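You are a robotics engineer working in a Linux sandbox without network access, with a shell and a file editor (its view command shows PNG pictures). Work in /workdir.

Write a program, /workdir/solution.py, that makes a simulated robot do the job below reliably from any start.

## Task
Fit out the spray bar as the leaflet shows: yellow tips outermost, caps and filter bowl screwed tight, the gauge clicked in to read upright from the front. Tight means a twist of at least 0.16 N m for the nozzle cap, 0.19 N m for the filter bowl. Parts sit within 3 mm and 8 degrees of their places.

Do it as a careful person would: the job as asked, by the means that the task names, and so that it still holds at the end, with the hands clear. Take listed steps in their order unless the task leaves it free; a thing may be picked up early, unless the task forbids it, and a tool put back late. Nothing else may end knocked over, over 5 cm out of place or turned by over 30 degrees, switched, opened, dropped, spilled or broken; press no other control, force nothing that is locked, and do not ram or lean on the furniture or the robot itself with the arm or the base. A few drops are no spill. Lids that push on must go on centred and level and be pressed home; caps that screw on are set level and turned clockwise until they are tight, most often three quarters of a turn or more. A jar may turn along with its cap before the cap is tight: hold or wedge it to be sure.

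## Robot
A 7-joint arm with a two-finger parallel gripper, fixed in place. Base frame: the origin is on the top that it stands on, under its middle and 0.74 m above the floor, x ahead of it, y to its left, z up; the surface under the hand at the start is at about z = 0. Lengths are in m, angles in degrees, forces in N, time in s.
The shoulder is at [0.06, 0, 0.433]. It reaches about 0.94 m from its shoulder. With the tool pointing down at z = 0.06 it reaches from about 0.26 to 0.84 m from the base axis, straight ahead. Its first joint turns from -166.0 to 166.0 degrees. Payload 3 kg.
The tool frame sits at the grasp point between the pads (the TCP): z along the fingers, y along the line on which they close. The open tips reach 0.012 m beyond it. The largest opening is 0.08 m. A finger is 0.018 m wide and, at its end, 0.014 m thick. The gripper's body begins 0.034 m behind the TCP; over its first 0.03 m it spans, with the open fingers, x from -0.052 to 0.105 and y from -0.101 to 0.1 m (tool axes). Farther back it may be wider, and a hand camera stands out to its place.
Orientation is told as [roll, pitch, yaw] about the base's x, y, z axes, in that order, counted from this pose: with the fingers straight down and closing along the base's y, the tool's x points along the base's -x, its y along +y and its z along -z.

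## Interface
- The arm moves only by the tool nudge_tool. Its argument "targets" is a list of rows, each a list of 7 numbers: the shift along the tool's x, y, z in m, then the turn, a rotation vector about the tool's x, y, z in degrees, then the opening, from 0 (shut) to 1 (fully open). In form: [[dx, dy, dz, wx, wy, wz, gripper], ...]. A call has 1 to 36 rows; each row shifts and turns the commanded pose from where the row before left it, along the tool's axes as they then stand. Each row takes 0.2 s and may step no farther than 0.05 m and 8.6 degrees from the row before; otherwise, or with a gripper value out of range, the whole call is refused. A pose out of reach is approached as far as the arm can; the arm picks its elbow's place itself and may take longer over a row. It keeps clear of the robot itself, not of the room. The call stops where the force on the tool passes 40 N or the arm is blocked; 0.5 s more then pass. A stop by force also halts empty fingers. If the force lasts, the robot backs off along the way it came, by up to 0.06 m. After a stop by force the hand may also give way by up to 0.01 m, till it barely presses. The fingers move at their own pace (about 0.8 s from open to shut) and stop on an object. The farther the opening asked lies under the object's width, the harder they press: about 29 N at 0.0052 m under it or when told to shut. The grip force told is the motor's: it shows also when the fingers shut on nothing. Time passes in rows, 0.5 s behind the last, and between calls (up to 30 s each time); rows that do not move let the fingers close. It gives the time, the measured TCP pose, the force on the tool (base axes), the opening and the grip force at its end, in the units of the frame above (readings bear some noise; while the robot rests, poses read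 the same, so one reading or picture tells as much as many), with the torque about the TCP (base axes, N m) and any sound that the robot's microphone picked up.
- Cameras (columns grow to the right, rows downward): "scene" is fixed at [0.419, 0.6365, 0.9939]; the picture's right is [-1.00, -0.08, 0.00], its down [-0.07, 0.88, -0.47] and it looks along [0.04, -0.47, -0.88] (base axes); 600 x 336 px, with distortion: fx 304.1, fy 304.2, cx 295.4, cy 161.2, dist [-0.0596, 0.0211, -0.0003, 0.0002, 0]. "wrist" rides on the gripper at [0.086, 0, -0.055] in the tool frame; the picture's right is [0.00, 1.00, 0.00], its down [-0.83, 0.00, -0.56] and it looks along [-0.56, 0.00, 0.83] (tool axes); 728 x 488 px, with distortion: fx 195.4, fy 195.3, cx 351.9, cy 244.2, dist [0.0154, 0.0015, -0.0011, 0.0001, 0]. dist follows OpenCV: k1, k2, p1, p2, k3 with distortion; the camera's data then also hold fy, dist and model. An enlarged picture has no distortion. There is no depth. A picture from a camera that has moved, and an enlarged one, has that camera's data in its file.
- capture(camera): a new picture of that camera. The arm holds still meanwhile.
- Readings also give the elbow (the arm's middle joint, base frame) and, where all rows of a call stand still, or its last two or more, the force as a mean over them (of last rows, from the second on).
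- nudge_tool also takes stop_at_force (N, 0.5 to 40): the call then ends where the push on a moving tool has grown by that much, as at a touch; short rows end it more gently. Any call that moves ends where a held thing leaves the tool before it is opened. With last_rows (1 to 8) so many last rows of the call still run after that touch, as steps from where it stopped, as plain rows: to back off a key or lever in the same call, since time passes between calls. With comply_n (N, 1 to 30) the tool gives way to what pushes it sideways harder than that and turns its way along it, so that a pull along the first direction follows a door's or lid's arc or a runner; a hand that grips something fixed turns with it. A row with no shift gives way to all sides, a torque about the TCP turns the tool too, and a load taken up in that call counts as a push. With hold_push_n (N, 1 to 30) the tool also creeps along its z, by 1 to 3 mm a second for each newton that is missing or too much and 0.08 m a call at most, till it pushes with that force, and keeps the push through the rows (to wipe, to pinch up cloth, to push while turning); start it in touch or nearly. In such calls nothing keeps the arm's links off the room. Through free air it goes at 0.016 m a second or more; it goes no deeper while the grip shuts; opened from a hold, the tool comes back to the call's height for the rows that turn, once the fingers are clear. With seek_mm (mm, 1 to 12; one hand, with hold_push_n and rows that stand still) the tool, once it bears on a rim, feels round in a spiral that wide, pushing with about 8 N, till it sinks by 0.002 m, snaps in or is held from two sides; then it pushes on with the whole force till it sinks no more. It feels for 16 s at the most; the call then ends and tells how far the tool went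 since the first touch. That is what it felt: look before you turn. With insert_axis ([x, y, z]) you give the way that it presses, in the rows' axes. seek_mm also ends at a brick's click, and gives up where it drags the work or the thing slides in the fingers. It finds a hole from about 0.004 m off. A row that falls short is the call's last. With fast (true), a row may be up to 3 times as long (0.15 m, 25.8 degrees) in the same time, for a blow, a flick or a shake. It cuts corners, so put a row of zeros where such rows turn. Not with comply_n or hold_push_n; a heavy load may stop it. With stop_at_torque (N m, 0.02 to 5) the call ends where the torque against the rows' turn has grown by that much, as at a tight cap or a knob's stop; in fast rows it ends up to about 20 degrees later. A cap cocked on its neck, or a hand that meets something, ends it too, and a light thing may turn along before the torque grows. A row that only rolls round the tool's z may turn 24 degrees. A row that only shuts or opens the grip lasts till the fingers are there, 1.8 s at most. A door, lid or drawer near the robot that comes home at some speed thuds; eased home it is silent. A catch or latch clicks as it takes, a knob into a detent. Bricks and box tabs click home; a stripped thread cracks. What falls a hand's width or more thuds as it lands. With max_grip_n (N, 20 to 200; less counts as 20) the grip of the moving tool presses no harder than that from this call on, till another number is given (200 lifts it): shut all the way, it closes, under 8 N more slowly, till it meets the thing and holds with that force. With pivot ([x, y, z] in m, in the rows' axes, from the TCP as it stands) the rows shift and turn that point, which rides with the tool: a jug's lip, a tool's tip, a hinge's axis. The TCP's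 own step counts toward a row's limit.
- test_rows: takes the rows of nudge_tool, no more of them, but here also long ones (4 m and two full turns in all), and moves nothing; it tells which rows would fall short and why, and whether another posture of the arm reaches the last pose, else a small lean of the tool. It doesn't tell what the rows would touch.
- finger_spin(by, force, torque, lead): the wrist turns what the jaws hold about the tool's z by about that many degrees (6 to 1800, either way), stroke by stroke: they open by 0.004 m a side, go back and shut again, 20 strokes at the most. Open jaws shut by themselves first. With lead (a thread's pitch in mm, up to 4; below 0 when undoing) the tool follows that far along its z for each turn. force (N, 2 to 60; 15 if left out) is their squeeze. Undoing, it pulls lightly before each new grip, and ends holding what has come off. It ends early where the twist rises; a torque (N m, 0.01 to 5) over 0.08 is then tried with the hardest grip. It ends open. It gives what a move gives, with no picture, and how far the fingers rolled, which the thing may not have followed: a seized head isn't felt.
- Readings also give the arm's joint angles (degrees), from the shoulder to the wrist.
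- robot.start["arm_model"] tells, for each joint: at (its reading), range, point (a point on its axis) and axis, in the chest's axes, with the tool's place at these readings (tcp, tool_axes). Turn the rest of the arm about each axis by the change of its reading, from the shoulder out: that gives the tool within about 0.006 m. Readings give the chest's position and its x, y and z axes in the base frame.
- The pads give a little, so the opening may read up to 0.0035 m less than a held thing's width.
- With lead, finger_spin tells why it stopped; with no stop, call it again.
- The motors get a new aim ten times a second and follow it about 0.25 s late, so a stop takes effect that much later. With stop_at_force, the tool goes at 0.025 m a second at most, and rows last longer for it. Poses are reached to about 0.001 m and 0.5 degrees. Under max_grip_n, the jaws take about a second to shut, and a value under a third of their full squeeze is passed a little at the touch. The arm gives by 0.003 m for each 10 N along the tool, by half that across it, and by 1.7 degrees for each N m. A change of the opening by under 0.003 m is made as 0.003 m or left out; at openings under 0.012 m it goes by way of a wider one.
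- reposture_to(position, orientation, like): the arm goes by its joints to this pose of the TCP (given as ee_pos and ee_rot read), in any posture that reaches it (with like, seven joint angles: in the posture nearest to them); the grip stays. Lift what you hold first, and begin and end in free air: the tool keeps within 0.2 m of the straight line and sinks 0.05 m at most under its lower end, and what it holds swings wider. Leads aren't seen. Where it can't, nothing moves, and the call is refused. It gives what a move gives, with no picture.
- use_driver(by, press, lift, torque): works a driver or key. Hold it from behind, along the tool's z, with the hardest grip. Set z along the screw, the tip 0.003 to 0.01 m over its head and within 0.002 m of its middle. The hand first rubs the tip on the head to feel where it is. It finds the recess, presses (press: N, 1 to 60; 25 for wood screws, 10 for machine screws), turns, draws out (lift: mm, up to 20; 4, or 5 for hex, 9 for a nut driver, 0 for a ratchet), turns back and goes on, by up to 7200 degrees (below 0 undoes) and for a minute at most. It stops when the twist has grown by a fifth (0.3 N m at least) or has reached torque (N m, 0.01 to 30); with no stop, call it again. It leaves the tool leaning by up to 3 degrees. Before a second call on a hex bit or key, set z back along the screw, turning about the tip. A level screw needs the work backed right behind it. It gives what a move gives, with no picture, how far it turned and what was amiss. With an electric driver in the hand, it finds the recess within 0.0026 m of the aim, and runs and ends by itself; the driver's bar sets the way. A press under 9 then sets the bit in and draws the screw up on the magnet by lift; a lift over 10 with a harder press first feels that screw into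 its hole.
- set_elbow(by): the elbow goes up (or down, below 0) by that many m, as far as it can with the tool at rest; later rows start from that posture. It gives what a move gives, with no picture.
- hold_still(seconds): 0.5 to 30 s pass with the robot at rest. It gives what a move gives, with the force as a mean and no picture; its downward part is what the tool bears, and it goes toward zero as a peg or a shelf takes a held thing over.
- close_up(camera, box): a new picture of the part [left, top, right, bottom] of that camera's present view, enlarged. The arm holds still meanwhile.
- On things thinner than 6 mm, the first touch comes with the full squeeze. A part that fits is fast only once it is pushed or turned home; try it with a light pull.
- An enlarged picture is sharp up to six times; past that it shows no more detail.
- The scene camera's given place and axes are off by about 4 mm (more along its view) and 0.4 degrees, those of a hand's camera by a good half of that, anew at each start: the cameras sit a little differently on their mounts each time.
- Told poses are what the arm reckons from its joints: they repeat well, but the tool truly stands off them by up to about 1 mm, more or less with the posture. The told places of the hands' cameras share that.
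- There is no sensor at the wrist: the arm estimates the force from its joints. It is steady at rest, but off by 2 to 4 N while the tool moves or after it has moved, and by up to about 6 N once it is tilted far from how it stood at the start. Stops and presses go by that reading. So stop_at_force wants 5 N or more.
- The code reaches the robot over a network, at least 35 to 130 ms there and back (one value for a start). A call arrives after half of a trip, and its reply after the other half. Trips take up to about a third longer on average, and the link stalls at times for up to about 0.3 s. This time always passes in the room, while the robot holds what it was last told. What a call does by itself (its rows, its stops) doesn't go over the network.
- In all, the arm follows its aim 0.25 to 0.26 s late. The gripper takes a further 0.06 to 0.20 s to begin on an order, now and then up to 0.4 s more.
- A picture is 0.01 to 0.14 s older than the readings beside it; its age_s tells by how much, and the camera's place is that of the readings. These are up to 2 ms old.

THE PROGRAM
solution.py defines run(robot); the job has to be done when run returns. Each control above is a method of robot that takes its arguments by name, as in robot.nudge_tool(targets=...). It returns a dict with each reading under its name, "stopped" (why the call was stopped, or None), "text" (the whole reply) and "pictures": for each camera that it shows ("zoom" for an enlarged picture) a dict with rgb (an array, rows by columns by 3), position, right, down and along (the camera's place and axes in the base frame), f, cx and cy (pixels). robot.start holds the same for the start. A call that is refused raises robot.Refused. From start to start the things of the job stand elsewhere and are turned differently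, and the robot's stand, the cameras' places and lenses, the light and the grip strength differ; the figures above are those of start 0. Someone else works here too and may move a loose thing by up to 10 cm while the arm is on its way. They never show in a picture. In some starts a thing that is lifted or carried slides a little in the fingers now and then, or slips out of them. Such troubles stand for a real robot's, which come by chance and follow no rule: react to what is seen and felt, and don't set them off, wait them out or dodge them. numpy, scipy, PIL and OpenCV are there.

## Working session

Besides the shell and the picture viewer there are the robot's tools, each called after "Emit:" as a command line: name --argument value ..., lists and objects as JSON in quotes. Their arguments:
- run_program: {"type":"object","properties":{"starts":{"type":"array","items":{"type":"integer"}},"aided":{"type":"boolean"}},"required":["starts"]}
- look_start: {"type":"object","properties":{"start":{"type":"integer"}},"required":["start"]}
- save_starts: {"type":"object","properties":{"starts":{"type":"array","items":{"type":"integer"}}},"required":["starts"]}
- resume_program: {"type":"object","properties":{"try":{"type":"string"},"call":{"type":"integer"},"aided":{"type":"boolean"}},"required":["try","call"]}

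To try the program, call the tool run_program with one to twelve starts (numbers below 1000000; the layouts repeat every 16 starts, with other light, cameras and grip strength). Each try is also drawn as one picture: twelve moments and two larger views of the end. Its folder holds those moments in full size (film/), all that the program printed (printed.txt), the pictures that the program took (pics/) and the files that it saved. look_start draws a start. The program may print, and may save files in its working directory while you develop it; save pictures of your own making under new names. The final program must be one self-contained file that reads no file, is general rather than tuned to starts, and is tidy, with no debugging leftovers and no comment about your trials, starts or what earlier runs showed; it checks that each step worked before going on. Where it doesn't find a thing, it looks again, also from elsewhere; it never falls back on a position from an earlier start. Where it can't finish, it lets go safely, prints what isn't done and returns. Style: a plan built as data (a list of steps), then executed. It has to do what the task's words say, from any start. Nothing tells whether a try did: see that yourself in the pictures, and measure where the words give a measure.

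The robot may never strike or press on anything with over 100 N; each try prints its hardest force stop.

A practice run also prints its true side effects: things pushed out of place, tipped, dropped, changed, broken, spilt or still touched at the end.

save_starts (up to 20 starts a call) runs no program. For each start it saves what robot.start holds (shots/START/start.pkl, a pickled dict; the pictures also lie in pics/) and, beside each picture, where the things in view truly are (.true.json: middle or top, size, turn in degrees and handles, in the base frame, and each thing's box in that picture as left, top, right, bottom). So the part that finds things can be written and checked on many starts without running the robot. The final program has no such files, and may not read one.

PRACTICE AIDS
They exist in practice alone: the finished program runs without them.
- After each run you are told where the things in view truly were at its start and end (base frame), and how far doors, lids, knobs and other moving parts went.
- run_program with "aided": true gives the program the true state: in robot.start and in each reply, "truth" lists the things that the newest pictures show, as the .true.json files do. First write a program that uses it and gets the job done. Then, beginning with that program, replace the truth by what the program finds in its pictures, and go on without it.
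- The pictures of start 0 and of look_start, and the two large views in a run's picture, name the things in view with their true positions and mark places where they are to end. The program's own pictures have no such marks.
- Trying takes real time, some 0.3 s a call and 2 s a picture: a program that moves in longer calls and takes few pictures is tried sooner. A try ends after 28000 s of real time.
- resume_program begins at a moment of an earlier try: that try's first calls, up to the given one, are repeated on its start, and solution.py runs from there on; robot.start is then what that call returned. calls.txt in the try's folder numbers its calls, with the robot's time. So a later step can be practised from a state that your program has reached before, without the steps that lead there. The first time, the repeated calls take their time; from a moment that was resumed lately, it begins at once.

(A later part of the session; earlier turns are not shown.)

```bash
cd /workdir && wc -l src/*.py && cat src/a_geometry.py src/b_vision.py
```

```text
   187 src/a_geometry.py
   398 src/b_vision.py
   374 src/c_bench.py
   178 src/d_arm.py
   289 src/e_plan.py
   588 src/f_work.py
  2014 total
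"""Fits out the pretreat spray bar: finds the parts with the wrist camera and puts them on in the leaflet's order."""
from collections import Counter
from contextlib import contextmanager, suppress
from dataclasses import dataclass, replace

import cv2
import numpy as np
from scipy import ndimage
from scipy.sparse.csgraph import dijkstra
from scipy.spatial.transform import Rotation

MM = 1e-3
UP = np.array([0., 0., 1.])
TOOL_DOWN = np.diag([-1., 1., -1.])


class Trouble(Exception):
    """Something did not go as it should."""


# ---------------------------------------------------------------- geometry

def unit(vector):
    return vector / np.maximum(np.linalg.norm(vector, axis=-1, keepdims=True), 1e-12)


def turn(rotation_vector):
    """The matrix of a rotation vector given in degrees."""
    return Rotation.from_rotvec(rotation_vector, degrees=True).as_matrix()


def angle_between(a, b):
    return np.degrees(np.arccos(np.clip(unit(a) @ unit(b), -1, 1)))


def bearing(vector):
    return np.degrees(np.arctan2(vector[..., 1], vector[..., 0]))


def level(heading):
    """The level unit vector of a heading."""
    return np.array([np.cos(np.radians(heading)), np.sin(np.radians(heading)), 0.])


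def tool_axes(heading, lean=0.):
    """Tool axes with the camera facing the heading and the fingers leaning that way from straight down."""
    return turn(UP * heading) @ turn([0, -lean, 0]) @ TOOL_DOWN


def lattice(*ranges):
    """All combinations of the ranges, one to a row."""
    return np.stack(np.meshgrid(*ranges, indexing='ij'), -1).reshape(-1, len(ranges))


@dataclass
class Frame:
    """An origin and three axes (columns)."""
    origin: np.ndarray
    axes: np.ndarray

    @staticmethod
    def on_bench(x, y, heading):
        return Frame(np.array([x, y, 0.]), turn(UP * heading))

    def outer(self, points):
        return np.asarray(points) @ self.axes.T + self.origin

    def inner(self, points):
        return (np.asarray(points) - self.origin) @ self.axes

    def __matmul__(self, other):
        return Frame(self.outer(other.origin), self.axes @ other.axes)

    def inverse(self):
        return Frame(-self.origin @ self.axes, self.axes.T)

    def shifted(self, by):
        return Frame(self.origin + by, self.axes)


BASE = Frame(np.zeros(3), np.eye(3))


@dataclass
class Pose:
    """Where a round part is: the middle of its foot, and its axis from the foot to the head."""
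    foot: np.ndarray
    axis: np.ndarray

    def at(self, height):
        return self.foot + self.axis * height

    def outer(self, frame):
        return Pose(frame.outer(self.foot), frame.axes @ self.axis)

    def inner(self, frame):
        return Pose(frame.inner(self.foot), self.axis @ frame.axes)

    @property
    def is_lying(self):
        return abs(self.axis[2]) < 0.9


class Box:
    def __init__(self, frame, low, high):
        self.frame, self.low, self.high = frame, np.minimum(low, high), np.maximum(low, high)

    def distance(self, points):
        beyond = np.abs(self.frame.inner(points) - (self.low + self.high) / 2) - (self.high - self.low) / 2
        return np.linalg.norm(np.maximum(beyond, 0), axis=-1) + np.minimum(beyond.max(-1), 0)

    def hides(self, eye, points, margin=0.):
        """Which of the points lie behind the box, seen from the eye."""
        start = self.frame.inner(eye)
        way = self.frame.inner(points) - start + 1e-12
        a, b = (self.low - margin - start) / way, (self.high + margin - start) / way
        near, far = np.minimum(a, b).max(-1), np.maximum(a, b).min(-1)
        return (near < far) & (near < 1) & (far > 0)

    def grown(self, by):
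        return Box(self.frame, self.low - by, self.high + by)

    def skin(self, pitch):
        """Points all over the surface."""
        points = lattice(*(np.linspace(a, b, int(np.ceil((b - a) / pitch)) + 1) for a, b in zip(self.low, self.high)))
        return self.frame.outer(points[(np.isclose(points, self.low) | np.isclose(points, self.high)).any(1)])


class Cylinder:
    def __init__(self, pose, radius, height):
        self.pose, self.radius, self.height = pose, radius, height

    def distance(self, points):
        offset = points - self.pose.at(self.height / 2)
        along = offset @ self.pose.axis
        out = np.sqrt(np.maximum((offset * offset).sum(-1) - along ** 2, 0)) - self.radius
        over = np.abs(along) - self.height / 2
        return np.hypot(np.maximum(out, 0), np.maximum(over, 0)) + np.minimum(np.maximum(out, over), 0)

    def hides(self, eye, points, margin=0.):
        return self.distance(np.linspace(eye, points, 60)).min(0) < margin

    def skin(self, pitch):
        """Points all over the mantle."""
        across = unit(np.cross(self.pose.axis, [0.48, 0.64, 0.6]))
        angle, height = lattice(np.linspace(0, 2 * np.pi, 16, endpoint=False),
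                                np.linspace(0, self.height, int(self.height / pitch) + 2)).T[..., None]
        return self.pose.at(height) + self.radius * (across * np.cos(angle) + np.cross(self.pose.axis, across) * np.sin(angle))


def clearance(points, obstacles):
    """The distance from each point to the nearest obstacle."""
    nearest = np.ones(points.shape[:-1])
    for obstacle in obstacles:
        nearest = np.minimum(nearest, obstacle.distance(points))
    return nearest


# ---------------------------------------------------------------- the robot's own shape

PAD_MIDDLE, PAD_HALF = np.array([0., 0., 0.0034]), np.array([0.009, 0.04, 0.0086])
STAND = Box(BASE, (-0.22, -0.132, 0.062), (0.145, 0.222, 0.102))
ROBOT_BODY = [
    STAND,
    Box(BASE, (-0.10, -0.10, 0.10), (0.07, 0.10, 0.25)),
    Cylinder(Pose(np.array([0.06, 0., 0.10]), UP), 0.074, 0.40),
    Cylinder(Pose(np.array([0.06, 0., 0.10]), UP), 0.094, 0.13),  # the berth that the arm gives its own base
    Cylinder(Pose(np.array([-0.17, 0.17, 0.10]), UP), 0.05, 1.2),
]
HAND_BODY = [
    Box(BASE, (-0.021, -0.101, -0.055), (0.021, 0.101, -0.034)),
    Box(BASE, (-0.027, -0.103, -0.075), (0.027, 0.103, -0.055)),
    Box(BASE, (-0.032, -0.104, -0.106), (0.032, 0.104, -0.075)),
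    Box(BASE, (-0.052, -0.016, -0.086), (-0.025, 0.016, -0.045)),
    Box(BASE, (0.03, -0.006, -0.098), (0.08, 0.006, -0.066)),
    Box(Frame(np.array([0.086, 0., -0.055]), turn([0, -34, 0])), (-0.015, -0.015, -0.028), (0.015, 0.015, 0.)),
]


def finger_boxes(gap):
    """The two fingers in the tool frame: pad, shank and root."""
    return [Box(BASE, (-half, side * (gap / 2 + inside), top), (half, side * (gap / 2 + outside), bottom))
            for side in (-1, 1)
            for half, inside, outside, top, bottom in ((0.009, 0., 0.0145, -0.006, 0.012),
                                                       (0.010, 0.009, 0.022, -0.018, -0.006),
                                                       (0.011, 0.013, 0.027, -0.034, -0.018))]


# ---------------------------------------------------------------- pictures

# Mixes of log red, green and blue that make a colour stand out against the bench.
CHANNELS = {
    'red': (1., -1., 0.),
    'yellow': (0.7, 0.3, -1.),
    'blue': (-0.7, -0.3, 1.),
    'green': (-0.8, 1., -0.2),
    'dark': (-1 / 3, -1 / 3, -1 / 3),
    'light': (1 / 3, 1 / 3, 1 / 3),
    'pale': (1.2, -1.8, 1.2),
}


class View:
    """A picture, the frame of its camera (right, down, along) and the boxes of the hand that are in its way."""

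    def __init__(self, picture, camera, blockers=()):
        self.camera, self.blockers, self.channels = camera, list(blockers), {}
        self.focal = np.array([picture['f'], picture.get('fy', picture['f'])])
        self.centre = np.array([picture['cx'], picture['cy']])
        self.dist = np.array(picture.get('dist', np.zeros(5)), float)
        self.size = np.array(picture['rgb'].shape[1::-1])
        self.log = np.log(cv2.GaussianBlur(picture['rgb'].astype(np.float32), (0, 0), 0.7) + 8)

    def project(self, points):
        local = self.camera.inner(points)
        depth = np.maximum(local[..., 2], 1e-3)
        x, y = np.clip(local[..., 0] / depth, -5, 5), np.clip(local[..., 1] / depth, -5, 5)
        k1, k2, p1, p2, k3 = self.dist
        r2 = x * x + y * y
        gain = 1 + r2 * (k1 + r2 * (k2 + r2 * k3))
        bent = [x * gain + 2 * p1 * x * y + p2 * (r2 + 2 * x * x), y * gain + 2 * p2 * x * y + p1 * (r2 + 2 * y * y)]
        return np.stack(bent, -1) * self.focal + self.centre

    def shows(self, points, margin=0.001):
        pixels = self.project(points)
        shown = ((pixels > 3) & (pixels < self.size - 4)).all(-1) & (self.camera.inner(points)[..., 2] > 0.01)
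        for box in self.blockers:
            shown &= ~box.hides(self.camera.origin, points, margin)
        return shown

    def pixels_per_metre(self, point):
        return self.focal[0] / self.camera.inner(point)[2]

    def channel(self, name):
        if name not in self.channels:
            self.channels[name] = self.log @ np.float32(CHANNELS[name])
        return self.channels[name]

    def point_at(self, pixel, height):
        """The point of that height which a pixel shows."""
        lens = np.array([[self.focal[0], 0, self.centre[0]], [0, self.focal[1], self.centre[1]], [0, 0, 1]])
        way = self.camera.axes @ np.r_[cv2.undistortPoints(np.array([[pixel]], float), lens, self.dist).ravel(), 1]
        return self.camera.origin + way * (height - self.camera.origin[2]) / min(way[2], -0.05)

    def cover(self, solids, above=-0.005):
        """The pixels that the solids cover, as far as they stand above a height."""
        mask = np.zeros(self.size[::-1], np.uint8)
        for solid in solids:
            points = solid.skin(0.02)
            points = points[(self.camera.inner(points)[:, 2] > 0.015) & (points[:, 2] > above)]
            if len(points) > 2:
                cv2.fillConvexPoly(mask, cv2.convexHull(np.round(self.project(points)).astype(np.int32)), 1)
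        return mask > 0


def sample(image, pixels):
    return ndimage.map_coordinates(image, [pixels[..., 1], pixels[..., 0]], order=1, mode='nearest')


def find_edges(view, image, points, tangents, outward, reach):
    """For points of a contour: the steepest outward fall of the image nearby, as pixels, normals and strengths."""
    pixels = view.project(points)
    normals = unit(view.project(points + 1e-5 * tangents) - pixels)[:, ::-1] * (1, -1)
    normals *= np.sign(((view.project(points + 1e-5 * outward) - pixels) * normals).sum(1))[:, None]
    steps = np.arange(-reach - 1.5, reach + 1.6, 0.5)
    profile = sample(image, pixels[:, None] + steps[:, None] * normals[:, None])
    fall = profile[:, :-4] + profile[:, 1:-3] - profile[:, 3:-1] - profile[:, 4:]
    steps = steps[2:-2]
    best = (fall * (1 - 0.3 * (steps / reach) ** 2))[:, 1:-1].argmax(1) + 1
    before, peak, after = (fall[np.arange(len(best)), best + k] for k in (-1, 0, 1))
    offset = steps[best] + 0.5 * np.clip(0.5 * (before - after) / np.minimum(before - 2 * peak + after, -1e-6), -1, 1)
    return pixels + offset[:, None] * normals, normals, peak / 2


def solve(residuals, count):
    """One Gauss-Newton step from zero."""
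    now = residuals(np.zeros(count))
    slopes = np.stack([(residuals(step) - now) / 1e-3 for step in np.eye(count) * 1e-3], 1)
    return -np.linalg.lstsq(slopes, now, rcond=None)[0]


class Shape:
    """A solid of revolution. Its outline is a list of (radius, height, coloured) in mm, where coloured
    tells whether the stretch that ends there stands out in the channel. Where the flanks mirror
    their surroundings, the rims alone make the contour."""

    def __init__(self, channel, outline, contrast=0.12, flanks=True):
        table = np.array(outline, float)
        self.channel, self.contrast, self.flanks = channel, contrast, flanks
        self.r, self.z, self.coloured = table[:, 0] * MM, table[:, 1] * MM, table[1:, 2] > 0
        self.radius, self.height = self.r.max(), self.z.max()

    def lowest_point(self, pose):
        return pose.foot[2] + (self.z * pose.axis[2] - self.r * np.hypot(*pose.axis[:2])).min()

    def rims(self, pose):
        """Points round all corners of the outline."""
        return np.vstack([Cylinder(Pose(pose.at(z), pose.axis), r, 0).skin(1) for r, z in zip(self.r, self.z)])

    def looks_coloured(self, eye, points):
        """Whether the rays from the eye through the points first meet a coloured stretch (all in own axes)."""
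        way = points - eye
        nearest, coloured = np.full(len(points), np.inf), np.zeros(len(points), bool)
        with np.errstate(all='ignore'):
            for r0, z0, r1, z1, flag in zip(self.r, self.z, self.r[1:], self.z[1:], self.coloured):
                if z0 == z1:
                    t = (z0 - eye[2]) / way[:, 2]
                    r = np.linalg.norm(eye[:2] + t[:, None] * way[:, :2], axis=1)
                    hits = [(t, (r - r0) * (r - r1) <= 0)]
                else:
                    slope = (r1 - r0) / (z1 - z0)
                    start, gain = r0 + slope * (eye[2] - z0), slope * way[:, 2]
                    a = (way[:, :2] ** 2).sum(1) - gain ** 2
                    b = way[:, :2] @ eye[:2] - start * gain
                    root = np.sqrt(b * b - a * (eye[:2] @ eye[:2] - start ** 2))
                    hits = [(t, (eye[2] + t * way[:, 2] - z0) * (eye[2] + t * way[:, 2] - z1) <= 0)
                            for t in ((-b - root) / a, (-b + root) / a)]
                for t, valid in hits:
                    first = valid & (t > 0) & (t < nearest)
                    nearest[first], coloured[first] = t[first], flag
        return coloured

    def contour(self, pose, view):
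        """The visible border of the coloured area: points, tangents and outward directions."""
        across = unit(np.cross(pose.axis, view.camera.origin - pose.foot + 1e-7))
        frame = Frame(pose.foot, np.stack([np.cross(across, pose.axis), across, pose.axis], 1))
        eye = frame.inner(view.camera.origin)
        pitch = (self.radius + self.height) / 50
        points, tangents = [], []
        for r, z in zip(self.r, self.z):
            angles = np.linspace(0, 2 * np.pi, int(2 * np.pi * r / pitch), endpoint=False)
            points.append(np.stack([r * np.cos(angles), r * np.sin(angles), z + 0 * angles], 1))
            tangents.append(np.stack([-np.sin(angles), np.cos(angles), 0 * angles], 1))
        for r0, z0, r1, z1 in zip(self.r, self.z, self.r[1:], self.z[1:]):
            cosine = 2 if z0 == z1 else (r0 + (r1 - r0) / (z1 - z0) * (eye[2] - z0)) / max(eye[0], 1e-9)
            if self.flanks and abs(cosine) < 1:
                shares = np.arange(0.5, abs(z1 - z0) / pitch)[:, None] * pitch / abs(z1 - z0)
                for side in (-1, 1):
                    radial = np.array([cosine, side * np.sqrt(1 - cosine ** 2), 0])
                    a, b = radial * r0 + UP * z0, radial * r1 + UP * z1
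                    points.append(a + (b - a) * shares)
                    tangents.append(unit(b - a) + 0 * shares)
        points, tangents = np.vstack(points), np.vstack(tangents)
        aside = unit(np.cross(tangents, points - eye))
        left, right = (self.looks_coloured(eye, points + side * 3e-5 * aside) for side in (-1, 1))
        keep = (left != right) & view.shows(frame.outer(points))
        outward = np.where(left[:, None], aside, -aside)
        return frame.outer(points[keep]), tangents[keep] @ frame.axes.T, outward[keep] @ frame.axes.T

    def search(self, pose, view, span, plane=np.eye(3)[:2]):
        """The best of a grid of shifts of the pose in a plane, and how well its contour lies on edges."""
        points, _, outward = (array[::2] for array in self.contour(pose, view))
        if len(points) < 8:
            return pose, 0.
        image, score = view.channel(self.channel), 0.
        while span > 0.0003:
            pitch = span / 6
            shifts = lattice(*[np.arange(-6, 7) * pitch] * 2) @ plane
            aside = outward * max(0.8 * pitch, 1.2 / view.pixels_per_metre(pose.foot))
            inside, outside = (sample(image, view.project(points + shifts[:, None] + side * aside)) for side in (-1, 1))
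            scores = np.clip((inside - outside) / (3 * self.contrast), -1, 1).mean(1)
            score, shift = scores.max(), shifts[scores.argmax()]
            pose, points, span = Pose(pose.foot + shift, pose.axis), points + shift, span / 4
        return pose, score

    def likeness(self, pose, view):
        """The share of the contour that has the colour inside it and not outside."""
        points, _, outward = self.contour(pose, view)
        if len(points) < 12:
            return 0.
        image, aside = view.channel(self.channel), outward * max(0.8 * MM, 1.5 / view.pixels_per_metre(pose.foot))
        inside, outside = (sample(image, view.project(points + side * aside)) for side in (-1, 1))
        return float(np.mean(inside - outside > 1.5 * self.contrast))

    def sight(self, pose, view, reach):
        """Points of the contour, each with the pixel where its edge shows, the edge's normal and its strength."""
        points, tangents, outward = self.contour(pose, view)
        return points, *find_edges(view, view.channel(self.channel), points, tangents, outward, reach)

    def fit(self, pose, view, shift_doubt, turn_doubt=(0, 0, 0), axes=np.eye(3), expected=None, hinge=None):
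        """Fits the contour to the edges of a view. The doubts (m and degrees, in the given axes) tell how far
        it may stray from the expected pose, turning about the height of the hinge. Gives the pose and
        the share of the contour that lies on edges."""
        expected, hinge = expected or pose, hinge or self.height / 2
        doubts = np.r_[shift_doubt, np.radians(turn_doubt), 0.4] + 1e-9
        swell, quality = 0., 0.
        for reach in (9, 6, 4, 3, 2.5, 2.5):
            points, edges, normals, strength = self.sight(pose, view, reach)
            if len(points) < 12:
                return pose, 0.
            hub, pixels = pose.at(hinge), view.project(points)
            strayed = np.r_[(hub - expected.at(hinge)) @ axes, np.cross(expected.axis, pose.axis) @ axes, swell]
            error = ((edges - pixels) * normals).sum(1) - swell
            moves = [axis + 0 * points for axis in axes.T] + [np.cross(axis, points - hub) for axis in axes.T]
            slopes = np.stack([((view.project(points + 1e-6 * move) - pixels) * normals).sum(1) / 1e-6
                               for move in moves] + [np.ones(len(points))], 1)
            sharp = np.clip(strength / self.contrast - 0.5, 0, 1)
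            weight = np.sqrt(sharp / (1 + (3 * error / reach) ** 2) * 50 / len(points))
            step = doubts * np.linalg.lstsq(np.vstack([np.eye(7), slopes * doubts * weight[:, None]]),
                                            np.r_[-strayed / doubts, error * weight], rcond=None)[0]
            axis = turn(np.degrees(axes @ step[3:6])) @ pose.axis
            pose = Pose(hub + axes @ step[:3] - axis * hinge, axis)
            swell, quality = swell + step[6], float(np.mean((np.abs(error) < 1.8) & (strength > self.contrast)))
        return pose, quality

    def locate(self, pose, view, span, turn_doubt=(0, 0, 0), height_doubt=0.0015):
        """The pose within a span of the given one that fits a view, and the likeness there."""
        pose, _ = self.fit(self.search(pose, view, span)[0], view, (0.003, 0.003, height_doubt), turn_doubt)
        return pose, self.likeness(pose, view)

    def follow(self, expected, view, play):
        """The pose of a part in the fingers, which may have slid down between them or turned about the pads."""
        pads, axes = view.tool.outer(PAD_MIDDLE), tool_axes(bearing(view.tool.axes[:, 1]) - 90)
        hinge = (pads - expected.foot) @ expected.axis
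        pose, quality = self.fit(expected, view, (0.0002, 0.0004, 0.0002), (0.3, 0.5, 0.3), axes)
        if self.likeness(pose, view) > 0.6 and np.linalg.norm((pose.foot - expected.foot) @ axes[:, ::2]) < play:
            return expected
        plane, doubts = axes.T[::2] * [[0.25], [1]], (0.0006, 0.0004, 0.003)
        starts = [self.search(Pose(pads + rotation @ (expected.foot - pads), rotation @ expected.axis), view, 0.01, plane)
                  for rotation in turn(np.arange(-40, 41, 5)[:, None] * axes[:, 1])]
        slid = self.fit(starts[len(starts) // 2][0], view, doubts, (0.3, 0.3, 0.3), axes, expected, hinge)
        turned = self.fit(max(starts, key=lambda start: start[1])[0], view, doubts, (0.3, 6, 0.3), axes, expected, hinge)
        unlikely = 0.15 + angle_between(turned[0].axis, expected.axis) / 100
        return (pose, slid[0], turned[0])[np.argmax([quality - 0.05, slid[1], turned[1] - unlikely])]


def disc(radius):
    return Shape('dark', [(0, 0, 0), (radius, 0, 1)])


class Band(Shape):
    """A ring that lies on a red flange as wide as itself, and is known by hiding the red there."""

    def likeness(self, pose, view):
        toward = unit((view.camera.origin - pose.foot) * (1, 1, 0))
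        near = pose.foot + turn(np.linspace(-50, 50, 15)[:, None] * UP) @ toward * self.radius
        ring, flange = (sample(view.channel('red'), view.project(near + UP * height)) for height in (0.0025, -0.004))
        return float(np.mean(flange - ring > 0.4))


class Dial(Shape):
    """The gauge. Its case is a mirror, so it is known by its white face with the hub, the needle and the ticks
    or, where that is turned away, by its brass stem."""
    FACE, HUB = Shape('light', [(0, 0, 0), (23.5, 0, 1)], 0.1), disc(2.25)
    TICK_ANGLES, TICK_RADII = -13. * np.arange(21), np.where(np.arange(21) % 5, 20., 19.35) * MM

    def shows_face(self, pose, view):
        return angle_between(pose.axis, view.camera.origin - pose.at(self.height)) < 68

    def on_face(self, pose, radii, angles):
        across = unit(np.cross(pose.axis, [0.48, 0.64, 0.6]))
        angles = np.radians(angles)[..., None]
        directions = across * np.cos(angles) + np.cross(pose.axis, across) * np.sin(angles)
        return pose.at(self.height) + np.asarray(radii)[..., None] * directions

    def ticks(self, pose, view):
        """The angle of the scale's zero, and where each tick shows and how clearly."""
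        spokes = self.on_face(pose, np.linspace(0.006, 0.015, 12), np.arange(360.)[:, None])
        zero = ndimage.gaussian_filter1d(sample(view.channel('red'), view.project(spokes)).mean(1), 3, mode='wrap').argmax()
        radii, sides = np.arange(17, 23.1, 0.15)[:, None] * MM, np.linspace(-6, 6, 33)
        dark = sample(view.channel('dark'), view.project(self.on_face(pose, radii, zero + self.TICK_ANGLES[:, None, None] + sides)))
        dark -= np.median(dark, 2, keepdims=True)
        strength = dark.max((1, 2))
        weight = np.maximum(dark - 0.4 * strength[:, None, None], 1e-9)
        radius, side = ((weight * value).sum((1, 2)) / weight.sum((1, 2)) for value in (radii, sides))
        points = self.on_face(pose, radius, zero + self.TICK_ANGLES + side)
        return zero + np.median(side), points, strength * ((weight > 1e-6).mean((1, 2)) < 0.2)

    def needle(self, pose, view):
        return self.on_face(pose, 1., self.ticks(pose, view)[0]) - pose.at(self.height)

    def sight(self, pose, view, reach):
        if not self.shows_face(pose, view):
            return super().sight(pose, view, reach)
        zero, found, strength = self.ticks(pose, view)
        points = self.on_face(pose, self.TICK_RADII, zero + self.TICK_ANGLES)
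        shown = np.repeat(np.flatnonzero(view.shows(points)), 4)
        normals = np.resize([[1., 0.], [0., 1.], [-1., 0.], [0., -1.]], (len(shown), 2))
        return points[shown], view.project(found[shown]), normals, strength[shown]

    def legibility(self, pose, view):
        """The share of the ticks that show where they should."""
        if not self.shows_face(pose, view):
            return 0.
        points, pixels, _, strength = self.sight(pose, view, 0)
        near = np.linalg.norm(view.project(points) - pixels, axis=1) < 0.8 * MM * view.pixels_per_metre(pose.foot)
        return float(np.mean(near & (strength > self.contrast))) if len(points) > 24 else 0.

    def likeness(self, pose, view):
        if not self.shows_face(pose, view):
            return super().likeness(pose, view)
        return max(self.legibility(pose, view), self.FACE.likeness(Pose(pose.at(self.height), pose.axis), view))

    def search(self, pose, view, span, plane=np.eye(3)[:2]):
        if not self.shows_face(pose, view):
            return super().search(pose, view, span, plane)
        face, score = self.FACE.search(Pose(pose.at(self.height), pose.axis), view, span, plane)
        hub, _ = self.HUB.search(face, view, 0.004, plane)
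        by_face, by_hub = (Pose(top.at(-self.height), pose.axis) for top in (face, hub))
        legibility = self.legibility(by_hub, view)
        return by_hub if legibility > 0.3 else by_face, (score + legibility) / 2

    def fit(self, pose, view, *doubts):
        fitted, quality = super().fit(pose, view, *doubts)
        return fitted if quality > 0.4 else pose, quality


def pad_edges():
    """Edges of the black pads of the open hand, in the tool frame: points, tangents and outward directions."""
    shares = np.linspace(0, 1, 14)[:, None]
    rows = []
    for side in (-1, 1):
        for a, b, outward in (((-9, 41, -5.35), (-9, 46, -5.35), (0, 0, -1)),
                              ((9, 42.5, 9.4), (9, 47.5, 9.4), (0, 0, 1)),
                              ((9, 49.3, -4), (9, 49.3, 7), (0, 1, 0))):
            a, b, outward = (np.array(vector) * (1, side, 1) for vector in (a, b, outward))
            rows.append(np.stack([(a + (b - a) * shares) * MM, unit(b - a) + 0 * shares, outward + 0 * shares]))
    return np.concatenate(rows, 1)


def fit_mount(pictures, told):
    """The camera's true frame in the tool frame, from pictures of the open fingers, and the share of edges found."""
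    points, tangents, outward = pad_edges()
    views = [View(picture, told) for picture in pictures]
    images = [view.channel('dark') for view in views]
    doubts = np.array([2 * MM] * 3 + [0.15] * 3)

    def place(change):
        for view in views:
            view.camera = Frame(told.origin + change[:3] * doubts[:3], turn(change[3:] * doubts[3:]) @ told.axes)

    def contrast(change):
        place(change)
        return sum(np.clip(sample(image, view.project(points - outward * 0.6 * MM))
                           - sample(image, view.project(points + outward * 0.6 * MM)), -0.5, 0.5).sum()
                   for view, image in zip(views, images))

    shifts = lattice(np.arange(-3.6, 3.7, 0.4), np.arange(-3.6, 3.7, 0.4), np.arange(-7, 7.1, 1)) @ told.axes.T
    change = max((np.r_[shift, 0, 0, 0] for shift in shifts), key=contrast)
    for reach in (6, 4, 3, 2.5, 2.5):
        place(change)
        found = [find_edges(view, image, points, tangents, outward, reach) for view, image in zip(views, images)]

        def errors(step):
            place(change + step)
            return np.concatenate([((view.project(points) - edges) * normals).sum(1)
                                   for view, (edges, normals, _) in zip(views, found)])

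        sharp = np.concatenate([strength for _, _, strength in found]) > 0.15
        weight = sharp * np.sqrt(1 / (1 + (4 * errors(0) / reach) ** 2) / len(views))
        change = change + solve(lambda step: np.r_[errors(step) * weight, change + step], 6)
    quality = np.mean(sharp & (np.abs(errors(0)) < 1))
    return views[0].camera, quality


def tint_of(view):
    """Red against green and green against blue, which shadows leave alone."""
    return view.log[..., :2] - view.log[..., 1:]


def bench_tint(views):
    """The tint of the bench's green top: the commonest one among the greenish pixels."""
    tints = np.vstack([tint_of(view)[::4, ::4].reshape(-1, 2) for view in views])
    greenness = tints[:, 1] - tints[:, 0]
    return np.median(tints[greenness > np.percentile(greenness, 90) - 0.1], 0)


def sort_pixels(view, bench):
    """Masks of the colours that matter, given the bench's tint."""
    tint, light = tint_of(view) - np.float32(bench), view.channel('light')
    masks = {'bench': np.linalg.norm(tint, axis=-1) < 0.14}
    for name, direction, strength in (('red', -9, 0.65), ('yellow', 63, 0.45), ('green', 147, 0.33), ('blue', -125, 0.45),
                                      ('neutral', -45, 0.13)):
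        along, across = tint @ level(direction)[:2], tint @ level(direction + 90)[:2]
        masks[name] = (along > strength) & (np.abs(across) < 0.5 * along + 0.05)
    small = [cv2.resize(np.float32(image), None, fx=0.125, fy=0.125, interpolation=cv2.INTER_AREA)
             for image in (masks['bench'] * light, masks['bench'])]
    lit, share = (cv2.GaussianBlur(image, (0, 0), 3) + 1e-3 * image.mean() + 1e-9 for image in small)
    light = light - cv2.resize(lit / share, light.shape[::-1])
    shadow = masks['bench'] & (light > -0.9) & (cv2.morphologyEx(light, cv2.MORPH_BLACKHAT, np.ones((19, 19))) < 0.45)
    masks['black'] = (light < -0.45) & (np.linalg.norm(tint, axis=-1) < 0.45) & ~shadow
    masks['pale'] = masks['neutral'] & ~masks['red'] & (light > -0.1)
    masks['grey'] = masks['neutral'] & (light < 0)
    masks['other'] = ~masks['bench']
    return masks
```

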